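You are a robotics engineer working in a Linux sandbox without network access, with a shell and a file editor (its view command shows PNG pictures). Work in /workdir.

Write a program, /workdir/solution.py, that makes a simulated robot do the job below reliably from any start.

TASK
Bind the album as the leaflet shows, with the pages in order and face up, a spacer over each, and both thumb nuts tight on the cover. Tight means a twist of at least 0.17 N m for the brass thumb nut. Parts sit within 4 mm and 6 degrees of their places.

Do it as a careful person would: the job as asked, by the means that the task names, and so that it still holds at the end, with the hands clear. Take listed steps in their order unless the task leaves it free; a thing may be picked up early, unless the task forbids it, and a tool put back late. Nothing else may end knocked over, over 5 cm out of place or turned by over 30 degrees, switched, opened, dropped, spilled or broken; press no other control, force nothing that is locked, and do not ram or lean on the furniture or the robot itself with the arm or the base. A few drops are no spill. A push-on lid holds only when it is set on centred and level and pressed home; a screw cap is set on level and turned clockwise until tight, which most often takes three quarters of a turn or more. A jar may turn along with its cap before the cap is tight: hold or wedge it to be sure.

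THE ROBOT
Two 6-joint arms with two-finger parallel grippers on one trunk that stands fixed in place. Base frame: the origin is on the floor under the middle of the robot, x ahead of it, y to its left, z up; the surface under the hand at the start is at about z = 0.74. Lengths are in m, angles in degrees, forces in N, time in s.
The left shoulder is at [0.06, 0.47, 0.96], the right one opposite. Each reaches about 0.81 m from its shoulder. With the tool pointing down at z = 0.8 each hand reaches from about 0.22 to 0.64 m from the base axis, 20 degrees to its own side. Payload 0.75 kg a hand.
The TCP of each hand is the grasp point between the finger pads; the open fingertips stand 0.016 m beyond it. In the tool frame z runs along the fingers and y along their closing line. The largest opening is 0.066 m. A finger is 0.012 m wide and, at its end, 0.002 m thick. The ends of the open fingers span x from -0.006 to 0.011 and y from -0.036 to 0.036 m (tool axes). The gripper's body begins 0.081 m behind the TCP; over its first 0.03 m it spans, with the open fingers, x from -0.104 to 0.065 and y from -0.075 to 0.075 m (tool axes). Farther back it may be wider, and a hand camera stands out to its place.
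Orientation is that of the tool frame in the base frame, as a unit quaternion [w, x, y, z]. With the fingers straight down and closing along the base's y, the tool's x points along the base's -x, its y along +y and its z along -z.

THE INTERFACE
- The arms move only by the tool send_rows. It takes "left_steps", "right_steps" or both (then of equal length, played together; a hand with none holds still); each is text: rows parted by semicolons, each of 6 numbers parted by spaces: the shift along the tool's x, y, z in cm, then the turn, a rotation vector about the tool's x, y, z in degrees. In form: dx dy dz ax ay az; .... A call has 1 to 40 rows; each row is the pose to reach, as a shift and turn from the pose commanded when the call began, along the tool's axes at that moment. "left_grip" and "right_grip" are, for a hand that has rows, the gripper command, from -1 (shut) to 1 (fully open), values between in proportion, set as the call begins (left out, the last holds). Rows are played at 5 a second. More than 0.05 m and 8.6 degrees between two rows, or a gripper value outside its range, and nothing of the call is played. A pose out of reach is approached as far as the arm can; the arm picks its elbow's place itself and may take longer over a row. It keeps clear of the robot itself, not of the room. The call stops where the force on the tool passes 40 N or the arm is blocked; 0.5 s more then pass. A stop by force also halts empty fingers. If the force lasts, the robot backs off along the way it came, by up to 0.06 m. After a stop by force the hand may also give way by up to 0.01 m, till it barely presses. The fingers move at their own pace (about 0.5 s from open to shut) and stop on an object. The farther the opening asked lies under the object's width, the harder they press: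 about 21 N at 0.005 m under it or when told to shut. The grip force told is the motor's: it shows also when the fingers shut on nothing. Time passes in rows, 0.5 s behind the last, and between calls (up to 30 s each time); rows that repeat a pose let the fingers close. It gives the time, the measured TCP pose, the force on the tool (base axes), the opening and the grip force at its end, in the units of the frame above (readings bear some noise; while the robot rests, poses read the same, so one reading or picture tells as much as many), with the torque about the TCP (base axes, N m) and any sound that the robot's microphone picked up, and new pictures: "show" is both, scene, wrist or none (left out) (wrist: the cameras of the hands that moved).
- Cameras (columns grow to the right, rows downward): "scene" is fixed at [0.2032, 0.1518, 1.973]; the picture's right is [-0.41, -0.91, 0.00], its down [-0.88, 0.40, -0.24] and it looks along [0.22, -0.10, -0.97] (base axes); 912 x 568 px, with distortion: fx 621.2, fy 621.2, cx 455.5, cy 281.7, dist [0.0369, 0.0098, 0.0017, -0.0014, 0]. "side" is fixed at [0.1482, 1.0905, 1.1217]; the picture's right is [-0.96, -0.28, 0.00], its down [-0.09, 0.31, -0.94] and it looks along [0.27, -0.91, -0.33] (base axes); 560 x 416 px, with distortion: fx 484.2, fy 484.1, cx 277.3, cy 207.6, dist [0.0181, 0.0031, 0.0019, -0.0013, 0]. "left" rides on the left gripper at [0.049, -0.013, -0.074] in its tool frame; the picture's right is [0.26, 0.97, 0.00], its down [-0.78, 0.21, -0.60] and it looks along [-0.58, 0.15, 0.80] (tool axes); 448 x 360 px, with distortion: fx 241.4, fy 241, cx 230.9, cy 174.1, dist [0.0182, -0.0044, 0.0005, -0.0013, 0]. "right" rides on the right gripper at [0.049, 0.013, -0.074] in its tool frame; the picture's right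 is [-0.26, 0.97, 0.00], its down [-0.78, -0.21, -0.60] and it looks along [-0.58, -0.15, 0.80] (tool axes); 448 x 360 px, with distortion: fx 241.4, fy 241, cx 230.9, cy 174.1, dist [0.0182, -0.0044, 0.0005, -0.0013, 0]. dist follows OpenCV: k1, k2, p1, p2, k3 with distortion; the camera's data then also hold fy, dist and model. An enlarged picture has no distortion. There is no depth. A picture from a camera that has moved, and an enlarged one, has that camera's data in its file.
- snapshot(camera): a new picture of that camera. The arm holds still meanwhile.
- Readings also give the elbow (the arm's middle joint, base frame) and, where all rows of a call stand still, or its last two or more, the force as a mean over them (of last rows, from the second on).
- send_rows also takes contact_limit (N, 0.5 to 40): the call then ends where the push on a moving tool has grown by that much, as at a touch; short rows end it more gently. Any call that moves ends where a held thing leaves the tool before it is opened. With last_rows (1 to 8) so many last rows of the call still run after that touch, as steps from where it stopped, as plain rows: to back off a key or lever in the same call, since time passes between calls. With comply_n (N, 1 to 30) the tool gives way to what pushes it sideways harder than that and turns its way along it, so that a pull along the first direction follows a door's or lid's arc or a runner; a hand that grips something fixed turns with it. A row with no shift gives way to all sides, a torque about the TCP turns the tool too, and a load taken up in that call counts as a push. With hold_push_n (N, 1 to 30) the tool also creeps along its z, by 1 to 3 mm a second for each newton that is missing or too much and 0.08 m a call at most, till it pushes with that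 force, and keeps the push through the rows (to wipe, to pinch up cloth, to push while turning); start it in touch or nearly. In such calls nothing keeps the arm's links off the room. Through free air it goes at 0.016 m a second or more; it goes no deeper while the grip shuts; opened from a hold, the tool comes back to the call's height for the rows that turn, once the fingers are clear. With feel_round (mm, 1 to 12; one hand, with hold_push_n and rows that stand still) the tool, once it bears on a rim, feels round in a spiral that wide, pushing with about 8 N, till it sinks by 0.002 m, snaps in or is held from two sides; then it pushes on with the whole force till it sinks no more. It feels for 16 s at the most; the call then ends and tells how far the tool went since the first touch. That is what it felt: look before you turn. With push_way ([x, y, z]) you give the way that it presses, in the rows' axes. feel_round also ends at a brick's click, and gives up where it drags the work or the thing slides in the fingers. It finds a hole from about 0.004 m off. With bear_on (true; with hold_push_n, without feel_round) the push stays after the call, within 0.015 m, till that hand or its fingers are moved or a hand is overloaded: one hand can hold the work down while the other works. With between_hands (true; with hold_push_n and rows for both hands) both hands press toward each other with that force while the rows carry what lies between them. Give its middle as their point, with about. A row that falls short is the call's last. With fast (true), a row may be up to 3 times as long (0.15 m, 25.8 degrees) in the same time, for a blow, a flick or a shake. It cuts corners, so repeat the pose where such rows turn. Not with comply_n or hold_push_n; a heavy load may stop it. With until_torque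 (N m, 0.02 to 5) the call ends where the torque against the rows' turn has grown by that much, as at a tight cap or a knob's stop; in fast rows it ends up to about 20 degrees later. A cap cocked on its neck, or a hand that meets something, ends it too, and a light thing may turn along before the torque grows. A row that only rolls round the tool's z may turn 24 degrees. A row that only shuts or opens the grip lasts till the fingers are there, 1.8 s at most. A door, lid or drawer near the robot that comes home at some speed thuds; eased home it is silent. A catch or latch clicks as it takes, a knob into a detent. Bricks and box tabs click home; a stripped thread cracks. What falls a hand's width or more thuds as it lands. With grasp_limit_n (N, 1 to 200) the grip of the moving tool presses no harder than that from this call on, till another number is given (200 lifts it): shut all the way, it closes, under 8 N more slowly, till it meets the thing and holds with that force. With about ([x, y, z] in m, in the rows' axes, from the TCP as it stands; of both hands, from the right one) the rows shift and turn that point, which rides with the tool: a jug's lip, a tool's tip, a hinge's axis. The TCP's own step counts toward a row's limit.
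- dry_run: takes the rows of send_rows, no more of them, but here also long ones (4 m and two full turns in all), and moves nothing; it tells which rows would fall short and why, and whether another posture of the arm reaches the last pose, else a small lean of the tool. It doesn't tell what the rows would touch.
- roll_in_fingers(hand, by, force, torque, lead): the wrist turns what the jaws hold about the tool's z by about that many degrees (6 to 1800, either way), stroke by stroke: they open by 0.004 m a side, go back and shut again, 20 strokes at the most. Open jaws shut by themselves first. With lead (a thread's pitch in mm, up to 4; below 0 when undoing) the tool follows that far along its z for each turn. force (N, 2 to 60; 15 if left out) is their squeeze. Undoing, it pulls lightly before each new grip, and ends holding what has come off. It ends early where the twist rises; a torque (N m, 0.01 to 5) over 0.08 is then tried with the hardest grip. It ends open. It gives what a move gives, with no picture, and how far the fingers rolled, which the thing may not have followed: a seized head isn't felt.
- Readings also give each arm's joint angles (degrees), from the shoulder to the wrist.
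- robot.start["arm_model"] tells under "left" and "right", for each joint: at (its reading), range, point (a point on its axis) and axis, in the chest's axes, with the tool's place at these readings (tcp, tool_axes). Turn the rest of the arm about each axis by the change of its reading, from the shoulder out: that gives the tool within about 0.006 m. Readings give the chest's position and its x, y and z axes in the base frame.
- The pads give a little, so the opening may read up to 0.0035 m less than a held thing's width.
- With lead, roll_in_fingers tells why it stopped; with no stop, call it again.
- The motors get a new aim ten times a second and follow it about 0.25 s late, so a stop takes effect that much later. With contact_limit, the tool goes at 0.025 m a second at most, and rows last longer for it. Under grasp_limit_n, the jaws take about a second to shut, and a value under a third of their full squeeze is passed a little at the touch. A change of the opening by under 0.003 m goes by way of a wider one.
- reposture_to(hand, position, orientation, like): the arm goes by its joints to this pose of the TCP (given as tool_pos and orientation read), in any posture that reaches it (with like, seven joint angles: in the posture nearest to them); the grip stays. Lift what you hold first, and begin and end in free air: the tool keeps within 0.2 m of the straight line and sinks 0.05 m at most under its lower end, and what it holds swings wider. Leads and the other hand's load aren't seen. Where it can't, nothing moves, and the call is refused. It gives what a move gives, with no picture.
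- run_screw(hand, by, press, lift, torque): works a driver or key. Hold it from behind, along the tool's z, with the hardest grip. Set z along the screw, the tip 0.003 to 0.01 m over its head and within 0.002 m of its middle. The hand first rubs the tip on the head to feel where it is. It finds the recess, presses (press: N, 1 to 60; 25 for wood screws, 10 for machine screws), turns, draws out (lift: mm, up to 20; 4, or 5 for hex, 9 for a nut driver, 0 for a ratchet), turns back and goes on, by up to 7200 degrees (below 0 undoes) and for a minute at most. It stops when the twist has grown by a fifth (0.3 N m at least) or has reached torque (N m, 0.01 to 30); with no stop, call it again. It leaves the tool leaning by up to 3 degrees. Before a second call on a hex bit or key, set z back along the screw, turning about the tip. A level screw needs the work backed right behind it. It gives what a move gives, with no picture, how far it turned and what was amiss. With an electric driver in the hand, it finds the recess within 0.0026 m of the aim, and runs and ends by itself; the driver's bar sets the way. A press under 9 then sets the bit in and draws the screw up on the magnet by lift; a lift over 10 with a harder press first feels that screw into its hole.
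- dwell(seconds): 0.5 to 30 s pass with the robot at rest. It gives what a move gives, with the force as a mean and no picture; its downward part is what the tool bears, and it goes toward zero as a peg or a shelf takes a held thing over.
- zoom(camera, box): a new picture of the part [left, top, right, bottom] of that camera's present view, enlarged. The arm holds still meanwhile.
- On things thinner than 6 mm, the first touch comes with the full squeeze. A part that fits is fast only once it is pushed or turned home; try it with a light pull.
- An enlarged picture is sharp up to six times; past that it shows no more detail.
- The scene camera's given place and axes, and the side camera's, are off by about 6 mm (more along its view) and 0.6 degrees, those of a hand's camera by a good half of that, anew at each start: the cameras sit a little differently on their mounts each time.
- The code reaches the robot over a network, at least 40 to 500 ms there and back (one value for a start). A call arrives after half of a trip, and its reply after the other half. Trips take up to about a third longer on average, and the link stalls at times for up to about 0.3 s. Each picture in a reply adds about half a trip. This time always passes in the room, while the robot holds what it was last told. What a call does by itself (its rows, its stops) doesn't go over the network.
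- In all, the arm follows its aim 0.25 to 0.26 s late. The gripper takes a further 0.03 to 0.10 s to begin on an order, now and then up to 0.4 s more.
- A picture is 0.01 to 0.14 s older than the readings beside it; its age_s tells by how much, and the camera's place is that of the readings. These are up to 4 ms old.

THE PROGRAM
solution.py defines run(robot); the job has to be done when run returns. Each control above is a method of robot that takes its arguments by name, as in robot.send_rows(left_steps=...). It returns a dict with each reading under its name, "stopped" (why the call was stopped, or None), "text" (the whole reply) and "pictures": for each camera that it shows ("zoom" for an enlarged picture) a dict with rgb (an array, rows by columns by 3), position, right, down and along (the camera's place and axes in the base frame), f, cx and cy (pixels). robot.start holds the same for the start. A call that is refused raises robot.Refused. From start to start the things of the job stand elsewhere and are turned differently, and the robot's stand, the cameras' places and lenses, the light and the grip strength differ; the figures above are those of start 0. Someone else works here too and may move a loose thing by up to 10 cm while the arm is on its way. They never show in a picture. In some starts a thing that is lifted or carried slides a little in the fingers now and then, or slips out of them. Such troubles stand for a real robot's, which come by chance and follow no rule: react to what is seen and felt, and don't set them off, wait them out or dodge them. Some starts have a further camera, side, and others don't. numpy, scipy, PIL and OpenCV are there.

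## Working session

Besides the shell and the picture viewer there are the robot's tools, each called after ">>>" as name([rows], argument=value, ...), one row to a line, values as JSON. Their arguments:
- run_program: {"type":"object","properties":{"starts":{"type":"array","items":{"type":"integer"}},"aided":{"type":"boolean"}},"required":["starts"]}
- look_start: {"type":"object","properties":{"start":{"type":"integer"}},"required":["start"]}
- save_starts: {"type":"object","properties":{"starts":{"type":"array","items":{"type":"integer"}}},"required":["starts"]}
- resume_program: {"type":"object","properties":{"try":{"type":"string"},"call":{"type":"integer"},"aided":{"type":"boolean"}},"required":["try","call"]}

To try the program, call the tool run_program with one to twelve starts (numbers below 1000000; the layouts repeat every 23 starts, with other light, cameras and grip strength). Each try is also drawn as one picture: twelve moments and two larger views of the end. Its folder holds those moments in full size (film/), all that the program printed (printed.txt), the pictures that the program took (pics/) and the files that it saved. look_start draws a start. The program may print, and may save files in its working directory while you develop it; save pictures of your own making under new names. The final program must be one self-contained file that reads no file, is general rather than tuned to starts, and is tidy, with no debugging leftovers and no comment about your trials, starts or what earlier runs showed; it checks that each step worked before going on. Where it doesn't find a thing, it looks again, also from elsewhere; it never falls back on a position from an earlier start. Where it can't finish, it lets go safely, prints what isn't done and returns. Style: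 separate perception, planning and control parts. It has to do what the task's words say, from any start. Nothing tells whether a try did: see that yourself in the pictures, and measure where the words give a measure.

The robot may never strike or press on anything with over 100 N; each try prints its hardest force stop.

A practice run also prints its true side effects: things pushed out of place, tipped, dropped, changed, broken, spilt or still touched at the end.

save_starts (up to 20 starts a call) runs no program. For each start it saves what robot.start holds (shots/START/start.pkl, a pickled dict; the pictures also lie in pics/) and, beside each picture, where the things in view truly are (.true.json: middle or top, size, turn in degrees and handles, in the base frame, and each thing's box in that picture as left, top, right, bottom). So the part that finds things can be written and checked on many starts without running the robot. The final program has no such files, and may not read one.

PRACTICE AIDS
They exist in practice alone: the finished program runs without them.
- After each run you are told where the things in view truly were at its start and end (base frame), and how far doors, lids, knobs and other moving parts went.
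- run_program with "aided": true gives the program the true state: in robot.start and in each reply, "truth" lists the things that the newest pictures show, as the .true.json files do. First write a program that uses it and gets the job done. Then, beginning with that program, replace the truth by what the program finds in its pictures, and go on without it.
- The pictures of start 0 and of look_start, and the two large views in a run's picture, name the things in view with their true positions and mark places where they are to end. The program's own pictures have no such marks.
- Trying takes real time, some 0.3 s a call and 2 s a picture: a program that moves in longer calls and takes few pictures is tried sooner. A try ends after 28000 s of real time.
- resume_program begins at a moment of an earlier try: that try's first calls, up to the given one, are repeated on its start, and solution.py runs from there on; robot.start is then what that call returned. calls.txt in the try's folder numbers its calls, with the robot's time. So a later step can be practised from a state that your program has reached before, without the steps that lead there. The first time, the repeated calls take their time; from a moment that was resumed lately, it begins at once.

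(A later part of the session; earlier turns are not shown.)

```bash
cd /workdir; ls dev dev/src; wc -l dev/src/*.py; cat dev/build.sh; cat dev/devlog.py; cat dev/ed.py
```

```text
dev:
a12.py
a13.py
a14.py
a15.py
a16.py
a17.py
a18.py
a19.py
a20.py
a21.py
a22.py
a23.py
b1.py
b2.py
b3.py
b4.py
b5.py
b6.py
b7.py
b8.py
b9.py
build.sh
c1.py
c2.py
c3.py
devlog.py
e1.py
e2.py
e3.py
e4.py
e5.py
e6.py
e7.py
e8.py
e9.py
ed.py
explib.py
gridlib.py
layouts.py
lib.py
old
plot.py
simplan.py
src
x1.py
x2.py
x3.py
x4.py
x5.py
x6.py
x7.py

dev/src:
s0_base.py
s1_parts.py
s2_vision.py
s3_find.py
s3x_sight.py
s4_plan.py
s5_arm.py
s6_job.py
s7_bind.py
s8_nuts.py
s9_main.py
  210 dev/src/s0_base.py
  175 dev/src/s1_parts.py
  242 dev/src/s2_vision.py
  162 dev/src/s3_find.py
   67 dev/src/s3x_sight.py
  292 dev/src/s4_plan.py
  172 dev/src/s5_arm.py
  205 dev/src/s6_job.py
  171 dev/src/s7_bind.py
  164 dev/src/s8_nuts.py
   44 dev/src/s9_main.py
 1904 total
#!/bin/bash
cd /workdir && LC_ALL=C && cat $(ls dev/src/s*.py) dev/devlog.py dev/$1 > solution.py && python -c "import solution" && (python -m pyflakes solution.py 2>/dev/null | grep -v redefinition | head)


import pickle, traceback, time
LOG = []
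TEXT = []
def note(tag, **kw):
    for k, v in list(kw.items()):
        if isinstance(v, View):
            kw[k] = dict(rgb=v.rgb.astype(np.uint8), f=v.focal[0], fy=v.focal[1], cx=v.centre[0], cy=v.centre[1], dist=v.dist, pose=v.pose.copy(), hidden=np.packbits(v.hidden))
    LOG.append((tag, kw))
def say(*a):
    TEXT.append('[%d] ' % CALLS[0] + ' '.join(str(x) for x in a))
def mmdeg(o):
    return np.round(np.asarray(o) * [1e3, 1e3, 1e3, 1, 1, 1][:len(o)], 1)
CALLS = [0]
class Counted:
    def __init__(self, robot): self._r = robot; self.start = robot.start; self.Refused = robot.Refused
    def __getattr__(self, name):
        f = getattr(self._r, name)
        def call(**kw):
            r = f(**kw); CALLS[0] += 1
            LOG.append(('call', dict(name=name, kw=kw, reply={k: v for k, v in r.items() if k not in ('pictures',)})))
            return r
        return call
def save_log():
    pickle.dump(LOG, open('log.pkl', 'wb'))
    open('say.txt', 'w').write('\n'.join(TEXT) + '\n')
np.set_printoptions(suppress=True, linewidth=200)
import io, sys as _sys
def _freeze(o):
    if isinstance(o, Kind): return ('Kind', o.name)
    if isinstance(o, Counted): return ('robot',)
    if isinstance(o, type) and globals().get(o.__name__) is o: return ('class', o.__name__)
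def checkpoint(tag, state):
    f = io.BytesIO(); p = pickle.Pickler(f); p.persistent_id = _freeze; p.dump(state)
    STATES[CALLS[0]] = f.getvalue(); say('CHECKPOINT', tag)
STATES = {}
def restore(folder, call, robot):
    def thaw(i):
        return robot if i[0] == 'robot' else globals()[i[1]] if i[0] == 'class' else {k.name: k for k in KIT}[i[1]]
    u = pickle.Unpickler(io.BytesIO(pickle.load(open(f'/workdir/runs/{folder}/states.pkl', 'rb'))[call])); u.persistent_load = thaw
    CALLS[0] = call
    return u.load()
_save = save_log
def save_log():
    _save(); pickle.dump(STATES, open('states.pkl', 'wb'))
def sub(f,a,b,n=1):
    f='/workdir/dev/src/'+f if '/' not in f else f
    s=open(f).read();assert a in s,(f,a);open(f,'w').write(s.replace(a,b) if n==0 else s.replace(a,b,n))
```

```bash
cd /workdir; cat dev/src/s0_base.py dev/src/s1_parts.py
```

```text
"""Binds a post album with two arms.

The right arm threads every part on the posts while the left arm's camera
watches from the side. Both arms carry parts to where the right arm can work.
Poses are 4x4 matrices. A hand's pose is that of the point between its
fingertips, with the tool's axes. Lengths are in m, angles in degrees.
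"""
import collections
import contextlib
import functools
import itertools

import cv2
import numpy as np
from scipy.fft import irfft2, rfft2
from scipy.ndimage import map_coordinates
from scipy.spatial.transform import Rotation

MM = 0.001
TABLE = 0.74
UP = np.array([0.0, 0.0, 1.0])


class Trouble(Exception):
    """A step did not work."""


# =============================================================================
# Geometry
# =============================================================================

def shift(x=0.0, y=0.0, z=0.0):
    pose = np.eye(4)
    pose[:3, 3] = x, y, z
    return pose


def turn(x=0.0, y=0.0, z=0.0):
    """The pose of a rotation vector."""
    pose = np.eye(4)
    pose[:3, :3] = cv2.Rodrigues(np.radians([x, y, z]))[0]
    return pose


def flat(x, y, yaw, z=TABLE):
    return shift(x, y, z) @ turn(z=yaw)


def inverse(pose):
    return np.linalg.inv(pose)


def place_of(pose):
    return pose[:3, 3].copy()


def yaw_of(pose):
    return np.degrees(np.arctan2(pose[1, 0] - pose[0, 1], pose[0, 0] + pose[1, 1]))


def lean_of(pose):
    return np.degrees(np.arccos(min(1.0, abs(pose[2, 2]))))


def turn_of(pose):
    return Rotation.from_matrix(pose[:3, :3]).as_rotvec(degrees=True)


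def carry(pose, points):
    return np.asarray(points, float) @ pose[:3, :3].T + pose[:3, 3]


def offset(start, end):
    """Shift and rotation vector, in outer axes, that take one pose to another."""
    return np.r_[place_of(end) - place_of(start), turn_of(end @ inverse(start))]


def displaced(pose, by):
    """The pose after an offset."""
    result = turn(*by[3:]) @ pose
    result[:3, 3] = pose[:3, 3] + by[:3]
    return result


def raised(pose, height):
    return shift(z=height) @ pose


def wrapped(angle, period=360.0):
    return (angle + period / 2) % period - period / 2


def length(vectors):
    return np.linalg.norm(vectors, axis=-1)


def unit(vectors):
    return vectors / np.maximum(length(vectors), 1e-12)[..., None]


def sides_of(points):
    """Outward normals and offsets of the sides of the convex hull round points in a plane."""
    hull = cv2.convexHull(points.astype(np.float32))[:, 0].astype(float)
    sides = unit(np.roll(hull, -1, 0) - hull)
    normals = np.c_[sides[:, 1], -sides[:, 0]]
    return normals, (hull * normals).sum(1)


def distance_to(polygon, points):
    """About how far points lie outside a convex polygon; below 0 inside."""
    normals, offsets = sides_of(polygon)
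    return (points[..., :2] @ normals.T - offsets).max(-1)


DOWN = turn(y=180)


# =============================================================================
# The arms' build
# =============================================================================

TIP = shift(0.0026, 0.0, 0.016)


def rolled(hand, angle):
    """A hand's pose after a turn of its last joint."""
    return hand @ inverse(TIP) @ turn(z=angle) @ TIP


class Linkage:
    """Kinematics, sag and friction of one arm."""

    UPPER, CRANK, FORE, HAND = 0.3, 0.06, 0.3, 0.2
    LOWEST = np.array([-110.0, -60.0, 26.0, -75.0, 12.0, -173.0])
    HIGHEST = np.array([110.0, 73.0, 150.0, 75.0, 123.0, 173.0])

    def __init__(self, side):
        self.mirror = -1 if side == "left" else 1
        self.shoulder = np.array([0.06, -0.47 * self.mirror, 0.96])

    def frames(self, q):
        """The frame at each joint, and the hand's."""
        m = self.mirror
        links = (shift(*self.shoulder) @ turn(z=m * q[0]), turn(y=q[1]),
                 shift(self.CRANK, 0, self.UPPER) @ turn(y=q[2]),
                 shift(z=self.FORE) @ turn(z=m * q[3]), turn(y=q[4]), turn(z=m * q[5]),
                 shift(z=self.HAND) @ TIP)
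        return list(itertools.accumulate(links, np.matmul))

    def hand(self, q):
        return self.frames(q)[-1]

    def joints(self, hand):
        """Joint angles for one hand pose or many; too far, the elbow comes out straight."""
        wrist = hand[..., :3, :] @ np.r_[-place_of(TIP) - self.HAND * UP, 1] - self.shoulder
        x, y, z = np.moveaxis(wrist, -1, 0)
        upper, crank = np.hypot(self.CRANK, self.UPPER), np.arctan2(self.CRANK, self.UPPER)
        bend = np.arccos(np.clip((length(wrist) ** 2 - upper ** 2 - self.FORE ** 2) / (2 * upper * self.FORE), -1, 1))
        slope = np.arctan2(np.hypot(x, y), z) + np.arctan2(upper * np.sin(bend), self.FORE + upper * np.cos(bend))
        swing = np.arctan2(y, x)
        across = np.stack([-np.sin(swing), np.cos(swing), 0 * x], -1)
        along = np.stack([np.cos(swing) * np.sin(slope), np.sin(swing) * np.sin(slope), np.cos(slope)], -1)
        rest = np.stack([np.cross(across, along), across, along], -2) @ hand[..., :3, :3]
        m = self.mirror
        return np.degrees(np.stack([m * swing, slope - bend - crank, bend + crank,
                                    m * np.arctan2(rest[..., 1, 2], rest[..., 0, 2]),
                                    np.arccos(np.clip(rest[..., 2, 2], -1, 1)),
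                                    m * np.arctan2(rest[..., 2, 1], -rest[..., 2, 0])], -1))

    def slack(self, q):
        """Degrees to the nearest limit of a joint; below 0 the posture is out of reach."""
        return np.minimum(q - self.LOWEST, self.HIGHEST - q).min(-1)

    def swing(self, start, end, step=0.033):
        """Hand poses, ends included, that swing about the shoulder and keep the wrist within its range."""
        centre = self.shoulder * [1, 1, 0]
        ends = []
        for pose in (start, end):
            x, y, z = place_of(pose) - centre
            ends.append(np.r_[self.joints(pose), np.hypot(x, y), np.arctan2(y, x), z])
        rows = int(length(place_of(end) - place_of(start)) / step) + 1
        while True:
            poses = [start]
            for between in np.linspace(*ends, rows + 1)[1:-1]:
                pose = self.hand(between[:6])
                radius, bearing, z = between[6:]
                pose[:3, 3] = centre + [radius * np.cos(bearing), radius * np.sin(bearing), z]
                poses.append(pose)
            poses.append(end)
            changes = np.array([offset(a, b) for a, b in zip(poses, poses[1:])])
            excess = max(length(changes[:, :3]).max() / step, length(changes[:, 3:]).max() / 7.3)
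            if excess <= 1:
                return poses
            rows = int(rows * excess) + 1

    def axes(self, frames):
        m = self.mirror
        return np.array([m * frames[0][:3, 2], frames[1][:3, 1], frames[2][:3, 1],
                         m * frames[3][:3, 2], frames[4][:3, 1], m * frames[5][:3, 2]])

    def play(self, q):
        """Least and most that each joint comes to rest beyond its aim."""
        frames = self.frames(q)
        shoulder, _, elbow, wrist, _, _, hand = (place_of(frame) for frame in frames)
        fore = (wrist - elbow) + 0.5 * (hand - wrist)
        weights = [0 * UP, elbow - shoulder + 0.6 * fore, fore] + 2 * [hand - wrist] + [0 * UP]
        load = (self.axes(frames) * np.cross(weights, -UP)).sum(1)
        sag = load * [0, 3.3, 1.6, 3.3, 3.0, 0]
        friction = [0.27, 0.2, 0.3, 0.15, 0.12, 0.29] + abs(load) * [0, 1.45, 0.6, 0.5, 0.5, 0]
        return sag - friction, sag + friction


# =============================================================================
# The parts
# =============================================================================

def box(x0, x1, y0, y1):
    return np.array([[x0, y0], [x1, y0], [x1, y1], [x0, y1]], float)


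def ring(x, y, radii, corners=20, phase=0.0):
    """A polygon round a point; several radii take turns."""
    angles = np.radians(phase) + np.arange(corners) * 2 * np.pi / corners
    return [x, y] + np.resize(radii, corners)[:, None] * np.c_[np.cos(angles), np.sin(angles)]


class Outline:
    """Points along a part's edges. Corners are given in mm."""

    def __init__(self):
        self.rows = np.zeros((0, 9))
        self.rods = []

    def edge(self, start, end, spacing, side=(0, 0, 0)):
        """A straight edge; with a side, it shows only from that side."""
        start, end = np.array(start, float), np.array(end, float)
        count = max(1, int(length(end - start) / spacing))
        points = start + np.outer((np.arange(count) + 0.5) / count, end - start)
        rest = np.tile(np.r_[unit(end - start), side], (count, 1))
        self.rows = np.r_[self.rows, np.c_[points * MM, rest]]
        return self

    def loop(self, corners, z, spacing=2.5, side=0):
        """A level polygon whose edges count from outside (side 1), from inside (-1) or always."""
        for a, b in zip(corners, np.roll(corners, -1, 0)):
            self.edge([*a, z], [*b, z], spacing, side * np.array([b[1] - a[1], a[0] - b[0], 0]))
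        return self

    def rod(self, x, y, radius, heights):
        """An upright cylinder, whose flanks depend on the point of view."""
        self.rods.append((np.array([[x, y, z] for z in heights]) * MM, radius * MM))
        return self

    def seen_from(self, eye):
        points, tangents, sides = np.split(self.rows, 3, axis=1)
        facing = ((eye - points) * sides).sum(1) >= 0
        for axis, radius in self.rods:
            flank = radius * unit(np.cross(eye - axis[0], UP))
            points = np.r_[points, axis + flank, axis - flank]
            tangents = np.r_[tangents, np.tile(UP, (2 * len(axis), 1))]
            facing = np.r_[facing, np.ones(2 * len(axis), bool)]
        return points, tangents, facing


class Kind:
    """What one kind of part looks like and where it is gripped.

    A part's frame lies on its underside, midway between its holes, with x
    away from the spine. Lengths are given in mm and kept in m.
    """

    def __init__(self, name, body, thickness, height, paint, grips, period=360):
        self.name, self.period, self.paints = name, period, [paint]
        self.body = body * MM
        self.thickness, self.height = thickness * MM, height * MM
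        self.grips = [(np.array(point) * MM, way, width * MM) for point, way, width in grips]
        self.middle = np.r_[(self.body.min(0) + self.body.max(0)) / 2, 0.0]
        self.radius = length(self.body - self.middle[:2]).max()
        self.outline = Outline().loop(body, thickness, side=0 if thickness > 5 else -1).loop(body, 0, side=1)

    def with_holes(self):
        for y in POSTS:
            self.outline.loop(ring(0, y, 3.1, 12), self.thickness / MM)
        return self


POSTS = (-32, 32)
POST_TOP = 73 * MM
MAT, WOOD, BLUE, DARK = (66, 65, 63), (212, 178, 125), (55, 73, 103), (25, 22, 20)


def page(name, colour, photo, tab, ornament, ways):
    body = np.r_[box(-14, 138, -54, 54)[:2], box(138, 151, tab - 9, tab + 9), box(-14, 138, -54, 54)[2:]]
    paint = [(body, colour), (box(12.5, 62.5, -33, 41), (235, 232, 225)), (box(14.5, 60.5, -31, 4), photo[0]),
             (box(14.5, 60.5, 4, 39), photo[1]), (ornament, WOOD)]
    grips = [((86 + out * np.cos(np.radians(way)), out * np.sin(np.radians(way)), 2), way, width)
             for way, width, out in ways]
    kind = Kind(name + " page", body, 2, 11, paint, grips).with_holes()
    kind.outline.loop(ornament, 11)
    return kind


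HOUSE = np.array([[71, -15], [101, -15], [101, 5], [86, 18], [71, 5]], float)
PAGES = [
    page("orange", (238, 142, 58), ((70, 50, 80), (170, 100, 85)), -41, ring(86, 0, 16, 32),
         [(way, 32, 0) for way in range(0, 180, 20)]),
    page("green", (90, 160, 86), ((85, 115, 65), (185, 195, 210)), -20, HOUSE, [(0, 30, 0), (90, 33, 1.5)]),
    page("purple", (150, 92, 178), ((45, 40, 42), (55, 45, 48)), 0, ring(86, 0, (19, 11.5), 10, 90),
         [(way, 33, 2.5) for way in range(18, 360, 72)]),
    page("yellow", (240, 218, 75), ((130, 180, 170), (140, 180, 220)), 20, ring(86, 0, 18, 6),
         [(way, 31, 0) for way in (30, 90, 150)]),
    page("pink", (238, 155, 172), ((90, 125, 65), (180, 190, 205)), 41, ring(86, 0, (18, 16, 13, 16), 24),
         [(way, 31, 0) for way in (30, 90, 150)]),
]

BOARD, PLAQUE, LINING = box(-15.7, 139.7, -55.7, 55.7), box(44, 106, -17, 17), box(15, 135, -50, 50)
STRIPS = box(23, 134, 32, 44.5), box(23, 134, -44.5, -32)
COVER = Kind("cover", BOARD, 5, 14, [(BOARD, BLUE), (PLAQUE, WOOD)] + [(s, (230, 140, 165)) for s in STRIPS],
             [((66, 0, 5), 90, 34)]).with_holes()
COVER.outline.loop(PLAQUE, 14).loop(STRIPS[0], 5).loop(STRIPS[1], 5)

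BACK = Kind("back", BOARD, 5, 73, [(BOARD, BLUE), (LINING, (228, 215, 180))],
            [((0, y, 22), way, 5) for y in POSTS for way in range(-60, 61, 20)])
BACK.outline.loop(LINING, 5)
for post in POSTS:
    BACK.outline.rod(0, post, 2.5, range(8, 64, 4))

BAR = box(-11, 11, -54, 54)
SPACER = Kind("spacer", BAR, 9, 9, [(BAR, (175, 140, 98))] + [(ring(0, y, 3.1), DARK) for y in POSTS],
              [((0, y, 0), way, (22 + 12 * abs(np.sin(np.radians(way)))) / np.cos(np.radians(way)))
               for y in (0, -30, 30) for way in (0, -20, 20, -38, 38, -50, 50)], period=180).with_holes()
for corner in BAR:
    SPACER.outline.edge([*corner, 0.5], [*corner, 8.5], 1.0, [corner[0], 0, 0])

DISC, BORE = ring(0, 0, 12, 32), ring(0, 0, 2.65, 16)
NUT = Kind("nut", DISC, 12, 12, [(DISC, (135, 102, 42)), (BORE, DARK)],
           [((0, 0, 2), way, 24) for way in range(0, 180, 15)], period=0)
NUT.paints.append([(DISC, (255, 240, 150)), (BORE, (70, 55, 25))])
NUT.outline = Outline().loop(DISC, 12, 1.0).loop(DISC, 3, 1.0, side=1).loop(BORE, 12)

STACK = [kind for sheet in PAGES for kind in (sheet, SPACER)] + [COVER]
KIT = [BACK] + STACK + [NUT, NUT]


def level_of(count):
    """The height of the stack with so many parts on the back."""
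    return BACK.thickness + sum(kind.thickness for kind in STACK[:count])


def album_outline(count, whole):
    """The edges of the back and its posts under so many parts; if whole, also those of the parts."""
    outline = Outline().loop(BOARD, 4.7, 1.5, side=-1).loop(BOARD, 0.3, 1.5, side=1)
    for y in POSTS:
        outline.rod(0, y, 2.38, np.arange(level_of(count) / MM + 1.5, 72.5, 0.6))
        outline.loop(ring(0, y, 2.2, 12), 72.8, side=-1)
    if count == 0:
        outline.loop(LINING, 5)
    for index, kind in enumerate(STACK[:count] if whole else []):
        outline.rows = np.r_[outline.rows, kind.outline.rows + np.eye(9)[2] * level_of(index)]
    return outline


def block(kind, pose, margin):
    """The box that a part fills, grown by a margin in mm."""
    low, high = kind.body.min(0) / MM, kind.body.max(0) / MM
    return pose, (*low - margin, -margin), (*high + margin, kind.thickness / MM + margin)


def finger_outline(opening):
    """The edges of both fingers that stand out in the hand's own camera."""
    outline = Outline()
    for side in (1, -1):
        tip = np.array([0.0, side * opening / 2 / MM, 0.0])
        inner, outer = np.array([-0.349, 0.095 * side, -1]), np.array([0.202, 0.431 * side, -1])
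        heel, toe = tip + [-4.85, 0, 0], tip + [4.95, 1.93 * side, 0]
        outline.edge(tip + [-3, 0, 0], tip + [3, 0, 0], 0.6)
        outline.edge(heel + 2 * inner, heel + 20 * inner, 1.0).edge(toe + 2 * outer, toe + 14 * outer, 0.8)
    return outline


def finger_corners(opening, side):
    """Corners round one finger, in the hand's frame."""
    corners = np.array([[6, -1, 1], [-6, -1, 1], [6, 3, 1], [-6, 3, 1], [12, 9, -16], [-19, 2, -38],
                        [12, 45, -30], [0, 60, -45], [-25, 50, -60], [-29, 4, -62]])
    return (corners * MM + [0, opening / 2, 0]) * [1, side, 1]
```

```bash
cd /workdir; cat dev/src/s4_plan.py
```

```text
# =============================================================================
# Planning: grasps and reach
# =============================================================================

WORKER, WATCHER = "right", "left"
LINKAGES = {side: Linkage(side) for side in (WORKER, WATCHER)}
WIDEST = 66 * MM
OVER_TABLE, OVER_POSTS = 0.04, 0.098
GRIPPER = np.array([[x, y, z] for x in (-0.107, 0.065) for y in (-0.075, 0.075) for z in (-0.097, -0.14)]
                   + [[0, y, 0] for y in (-0.04, 0.04)])
PLATFORM_FRONT, PLATFORM_TOP = 0.18, 0.832


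class Grasp:
    """A way to hold a part: the hand's pose in the part's frame, before and after the fingers shut."""

    def __init__(self, kind, grip, flip, tilt):
        point, way, self.width = grip
        self.tilt = tilt
        self.opening = min(WIDEST, self.width + (30 if kind is BACK else 18) * MM)
        lift = (0.7 + 5 * abs(np.sin(np.radians(tilt)))) * MM
        centring = shift(x=TIP[0, 3] if kind is NUT else 0)
        self.reach, self.hold = (shift(*point + lift * UP) @ turn(z=angle - 90 + flip) @ turn(y=tilt) @ DOWN @ centring
                                 for angle in (way, 0 if kind is SPACER else way))
        self.rough = kind is SPACER and (way != 0 or point.any())
        self.cost = (tilt / 20) ** 2 + abs(tilt) / 20
        if kind is SPACER:
            self.cost += abs(way) / 10 + (way / 25) ** 2 + 1.5 * point.any()
        elif kind is not NUT:
            self.cost += 0.5 * abs(np.sin(np.radians(way)))


@functools.cache
def grasps_of(kind):
    return [Grasp(kind, grip, flip, tilt) for grip in kind.grips for flip in (0, 180)
            for tilt in (0, -10, 10, -18, 18, -26, 26, -33, 33, -40)]


def strain(side, hands):
    """How awkward it is to work at hand poses; infinite where they are out of reach."""
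    linkage = LINKAGES[side]
    q = linkage.joints(hands)
    slack = np.minimum(linkage.slack(q), linkage.slack(linkage.joints(raised(hands, OVER_POSTS))) + 4) - 6
    cost = (2 / (1 + np.maximum(slack, 0) / 4) + (np.maximum(46 - q[..., 2], 0) / 6) ** 2
            + abs(q[..., 3]) / 60 + abs(q[..., 5]) / 200)
    return np.where(slack > 0, cost, np.inf)


def binding_grasps(kind, album):
    """The grasps with which the worker can bring a part to its place, and their costs, best first."""
    steepest = {BACK: 40, NUT: 0}.get(kind, 10)
    grasps = [grasp for grasp in grasps_of(kind) if abs(grasp.tilt) <= steepest and not grasp.rough]
    costs = strain(WORKER, raised(album, 0.01) @ np.array([grasp.hold for grasp in grasps]))
    ways = [(cost + 2 * grasp.cost, grasp) for cost, grasp in zip(costs, grasps) if cost < np.inf]
    return sorted(ways, key=lambda way: way[0])


def berth(side):
    """Where a hand waits, out of the scene camera's and the other arm's way."""
    outward = -LINKAGES[side].mirror
    return shift(0.12, 0.78 * outward, 0.97) @ turn(z=80 * outward) @ DOWN


def scan_poses():
    """Hands and their poses for looking over the whole table from above."""
    for (side, linkage), radius, bearing in itertools.product(LINKAGES.items(), (0.32, 0.52), (60, 25, -10)):
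        yield side, flat(*linkage.shoulder[:2], bearing * linkage.mirror, TABLE + 0.17) @ shift(radius) @ turn(y=-8) @ DOWN


def watch_pose(album):
    """Where the watching hand holds its camera to see the posts from the spine's side, and the cost."""
    linkage = LINKAGES[WATCHER]
    sight = shift(0, 0, POST_TOP - 0.012)
    camera = turn(y=90 + 35) @ shift(z=-0.28) @ turn(y=17) @ turn(z=14.85) @ shift(-0.0464, 0.013, 0.0896)
    offsets = np.array([0, -10, 10, -20, 20, -30, 30])
    hands = np.array([album @ sight @ turn(z=angle) @ camera for angle in offsets])
    slack = linkage.slack(linkage.joints(hands)) - 8
    cost = np.where(slack > 0, 2 / (1 + np.maximum(slack, 0) / 4), 100 - slack) + (offsets / 20) ** 2
    return hands[cost.argmin()], cost.min()


# =============================================================================
# Planning: room on the table
# =============================================================================

Move = collections.namedtuple("Move", "thing side grasp pose")


def points_on(thing):
    """Points on the top of a thing, and along the posts of the back."""
    kind = thing.kind
    rim = Outline().loop(kind.body / MM, thing.top / MM, 6).rows[:, :3]
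    ornament = kind.outline.rows[kind.outline.rows[:, 2] > kind.thickness + MM, :3]
    posts = [[0, y * MM, z] for y in POSTS for z in np.arange(0.02, POST_TOP + 0.005, 0.008) if kind is BACK]
    return carry(thing.pose, np.r_[rim, ornament, np.reshape(posts, (-1, 3))])


def touches(hand, opening, points, margin=5 * MM):
    """Whether the gripper comes near any of some points."""
    x, y, z = carry(inverse(hand), points).T
    depth = -z
    fingers = ((depth > -MM) & (depth < 0.1) & (abs(y) < opening / 2 + 3 * MM + np.minimum(0.6 * depth, 0.028) + margin)
               & (x > -6 * MM - 0.37 * np.minimum(depth, 0.062) - margin)
               & (x < 6 * MM + 0.22 * np.minimum(depth, 0.05) + margin))
    body = (depth > 0.088 - margin) & (x > -0.107 - margin) & (x < 0.065 + margin) & (abs(y) < 0.075 + margin)
    return (fingers | body).any()


def gaps_to(polygon, kind, poses):
    """How far a part at each pose stays from a convex polygon."""
    def beyond(convex, points):
        normals, offsets = sides_of(convex)
        return ((points[..., :2] @ normals.T).min(1) - offsets).max(1)

    body = box(*np.c_[kind.body.min(0), kind.body.max(0)].ravel())
    ours = np.c_[body, np.zeros(4), np.ones(4)] @ poses.transpose(0, 2, 1)
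    theirs = (polygon - poses[:, None, :2, 3]) @ poses[:, :2, :2]
    return np.maximum(beyond(polygon, ours), beyond(body, theirs))


def spread_out(values, slope):
    """The least sequence over the values that changes by no more than a slope, with a step to spare."""
    index = np.arange(len(values))
    apart = np.maximum(abs(index - index[:, None]) - 1, 0)
    return np.maximum((np.array(values) - slope * apart).max(1), 0)


class Planner:
    """Chooses what to move next, how and where, among the things on the table."""

    CLEARING, REGRASP, HANDOVER = 9.0, 12.0, 30.0

    def __init__(self, table):
        self.table = table
        self.things, self.album = [], None
        self.mishaps = collections.Counter()
        sites = np.array([flat(table.near + x, y, yaw) for x in np.arange(0.07, 0.24, 0.01)
                          for y in np.arange(-0.25, -0.139, 0.01) for yaw in (-90, -80, -70, -60)])
        reach = length(sites[:, :2, 3] - LINKAGES[WORKER].shoulder[:2])
        costs = ((reach - 0.45) / 0.04) ** 2 + ((sites[:, 1, 3] + 0.21) / 0.04) ** 2 + [watch_pose(s)[1] for s in sites]
        fit = costs < costs.min() + 5
        self.sites, self.site_costs = sites[fit], costs[fit]

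    @property
    def standing(self):
        """Everything on the table."""
        return self.things + ([self.album] if self.album else [])

    @property
    def site(self):
        return self.album.pose if self.album else self.sites[self.site_costs.argmin()]

    def leaflet_gap(self, points):
        """How far some points stay in front of the leaflet, which leans back."""
        return distance_to(self.table.leaflet, points - np.outer(points[:, 2] - TABLE, [0.45, 0, 0])).min()

    def in_the_way(self, hand, grasp, thing, clouds):
        """The things that the gripper meets at a pose, or None if it meets what cannot be moved."""
        corners = carry(hand, GRIPPER)
        other_post = [[0, -grasp.hold[1, 3], z] for z in np.arange(0.02, POST_TOP + 0.005, 0.008)]
        if (self.leaflet_gap(corners) < 8 * MM
                or ((corners[:, 0] < PLATFORM_FRONT) & (corners[:, 2] < PLATFORM_TOP)).any()
                or thing.kind is BACK and touches(grasp.hold, grasp.opening, other_post)):
            return None
        return [other for other, points in clouds.items() if other is not thing and touches(hand, grasp.opening, points)]

    def ways_to_pick(self, side, thing, ways, fixed):
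        """Of some grasps with costs, those with which an arm can take a thing: (cost, grasp, things in the way)."""
        clouds = {other: points_on(other) for other in self.standing if length(other.middle - thing.middle) < 0.3}
        hands = thing.pose @ np.reshape([grasp.reach for _, grasp in ways], (-1, 4, 4))
        found = []
        for (cost, grasp), hand, effort in zip(ways, hands, strain(side, hands)):
            others = self.in_the_way(hand, grasp, thing, clouds) if effort < np.inf else None
            if others is not None and not any(other in fixed for other in others):
                found.append((cost + effort + 3 * self.mishaps[grasp] + self.CLEARING * len(others), grasp, others))
        return sorted(found, key=lambda way: way[0])

    def spots(self, kind):
        """Poses all over the near part of the table."""
        xs = self.table.near + np.arange(0.03, 0.42, 0.015)
        ys = np.arange(self.table.right + 0.03, self.table.left - 0.03, 0.02)
        turns = np.array([turn(z=yaw) @ shift(*-kind.middle) for yaw in range(0, 360, 30 if kind is NUT else 15)])
        return (np.array([shift(x, y, TABLE) for x in xs for y in ys])[:, None] @ turns).reshape(-1, 4, 4)

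    def outlook(self, kind, poses, soon):
        """How much work is left for a part that lies at each pose; unless wanted soon, it leaves the middle free."""
        middles = poses[:, :2, :3] @ kind.middle + poses[:, :2, 3]
        outward = middles - LINKAGES[WORKER].shoulder[:2]
        cost = self.HANDOVER + 20 * length(outward)
        near = length(outward) < 0.7
        stretched = poses[near]
        stretched[:, :2, 3] += 0.012 * unit(outward[near])
        plain = [(self.REGRASP + grasp.cost, grasp) for grasp in grasps_of(kind)
                 if grasp.tilt in (0, -18, 18) and not grasp.rough]
        for ways in (binding_grasps(kind, self.site), plain):
            for extra, grasp in ways[::len(ways) // 16 + 1]:
                cost[near] = np.minimum(cost[near], extra + strain(WORKER, stretched @ grasp.hold))
        return cost + (0 if soon else 5) * ((abs(middles[:, 1]) < 0.16) & (middles[:, 0] < 0.52))

    def best_hop(self, thing, poses, costs, fixed, may_clear):
        """The cheapest pick and place to one of some poses, and the things to clear away first."""
        kind = thing.kind
        room = (30 if kind is NUT else 20) * MM
        corners = np.c_[kind.body, 0 * kind.body[:, 0], 1 + 0 * kind.body[:, 0]] @ poses.transpose(0, 2, 1)
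        free = self.table.holds(corners, 0.025 if kind in (NUT, SPACER) else 0.004).all(1)
        for polygon in [self.table.leaflet] + [other.footprint for other in fixed]:
            free &= gaps_to(polygon, kind, poses) > room + 15 * MM
        poses, costs = poses[free], costs[free]
        others = [other for other in self.things if other is not thing and other not in fixed]
        gaps = np.reshape([gaps_to(other.footprint, kind, poses) - room - (10 * MM if other.kind is NUT else 0)
                           for other in others], (len(others), len(poses))).T
        costs = (costs + length(poses[:, :2, 3] - thing.pose[:2, 3])
                 + np.where(gaps < 0, self.CLEARING if may_clear else np.inf, np.exp(-abs(gaps) / 0.015)).sum(1))
        options = []
        for side, linkage in LINKAGES.items():
            reach = length(poses[:, :2, :3] @ kind.middle + poses[:, :2, 3] - linkage.shoulder[:2])
            rough_costs = costs + 60 * np.maximum(reach - 0.56, 0)
            spots = np.argsort(rough_costs)[:2500]
            spots = spots[rough_costs[spots] < np.inf]
            ways = [(grasp.cost, grasp) for grasp in grasps_of(kind)]
            for cost, grasp, met in self.ways_to_pick(side, thing, ways, fixed if may_clear else self.standing)[:24]:
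                totals = cost + costs[spots] + strain(side, poses[spots] @ grasp.hold)
                options += [(totals[i], side, grasp, spots[i], met) for i in np.argsort(totals)[:20] if totals[i] < np.inf]
        clouds = {other: points_on(other) for other in self.standing}
        for _, side, grasp, spot, met in sorted(options, key=lambda option: option[0]):
            cleared = met + [other for other, gap in zip(others, gaps[spot]) if gap < 0 and other not in met]
            met = self.in_the_way(poses[spot] @ grasp.hold, grasp, thing, clouds)
            if met is not None and all(other in cleared for other in met):
                return Move(thing, side, grasp, poses[spot]), cleared
        return None, []

    def first_move(self, thing, poses=None, costs=None, fixed=(), depth=0):
        """The first move on a thing's way to a better pose: its own, or that of a thing in the way."""
        if poses is None:
            poses = self.spots(thing.kind)
            costs = self.outlook(thing.kind, poses, soon=depth == 0)
        fixed = list(fixed) + ([self.album] if self.album else [])
        for _ in range(4):
            move, others = self.best_hop(thing, poses, costs, fixed, may_clear=depth < 2)
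            if not others:
                return move
            kept = fixed + [thing, Thing(thing.kind, move.pose)]
            moves = [self.first_move(other, fixed=kept, depth=depth + 1) for other in others]
            if all(moves):
                return moves[0]
            fixed += [other for other, move in zip(others, moves) if move is None]
        return None

    def direct_move(self, kind):
        """The pick, with no pose to place at, that takes a part of a kind straight to the posts, if there is one."""
        ways = [(cost, Move(thing, WORKER, grasp, None)) for thing in self.things if thing.kind is kind is not BACK
                for cost, grasp, _ in self.ways_to_pick(WORKER, thing, binding_grasps(kind, self.site), self.standing)]
        return min(ways, key=lambda way: way[0])[1] if ways else None

    def next_move(self, kind):
        """The next move on the way of the back to its site, or of another kind to the posts."""
        things = sorted((thing for thing in self.things if thing.kind is kind),
                        key=lambda thing: length(thing.middle - LINKAGES[WORKER].shoulder))
        to_site = (self.first_move(thing, self.sites, self.site_costs) for thing in things if kind is BACK)
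        for move in itertools.chain([self.direct_move(kind)], to_site, map(self.first_move, things)):
            if move:
                return move
        raise Trouble(f"no {kind.name} can be reached")

    def is_site(self, move):
        return move.thing.kind is BACK and (self.sites == move.pose).all((1, 2)).any()

    def route(self, side, start, goal, load=None):
        """Hand poses from one pose to another: low over the table, clear of the posts and the leaflet.

        load holds the corners of a held part, in the hand's frame.
        """
        shape = GRIPPER if load is None else np.r_[GRIPPER, load]
        height = OVER_POSTS if load is None else OVER_TABLE + 0.1 * length(load).max()

        def lowest(pose):
            return carry(pose, shape)[:, 2].min() - TABLE

        def lift(pose):
            points = carry(pose, shape)
            low = points[points[:, 2] < TABLE + OVER_POSTS, :2]
            tall = [thing for thing in self.standing if thing.kind is BACK and not thing.held]
            near = len(low) and any(gaps_to(np.r_[low, low + MM], BACK, thing.pose[None]) < 0.04 for thing in tall)
            return OVER_POSTS - lowest(pose) if near else 0.0

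        poses = LINKAGES[side].swing(*(raised(pose, max(0.0, height - lowest(pose))) for pose in (start, goal)))
        pulls = spread_out([0.025 - self.leaflet_gap(carry(pose, shape)) for pose in poses], 0.02)
        drawn_back = [shift(x=-pull) @ pose for pull, pose in zip(pulls, poses)]
        lifts = spread_out([lift(pose) for pose in drawn_back], 0.025)
        return [raised(poses[0], lifts[0]), *map(raised, drawn_back, lifts), raised(poses[-1], lifts[-1]), goal]
```

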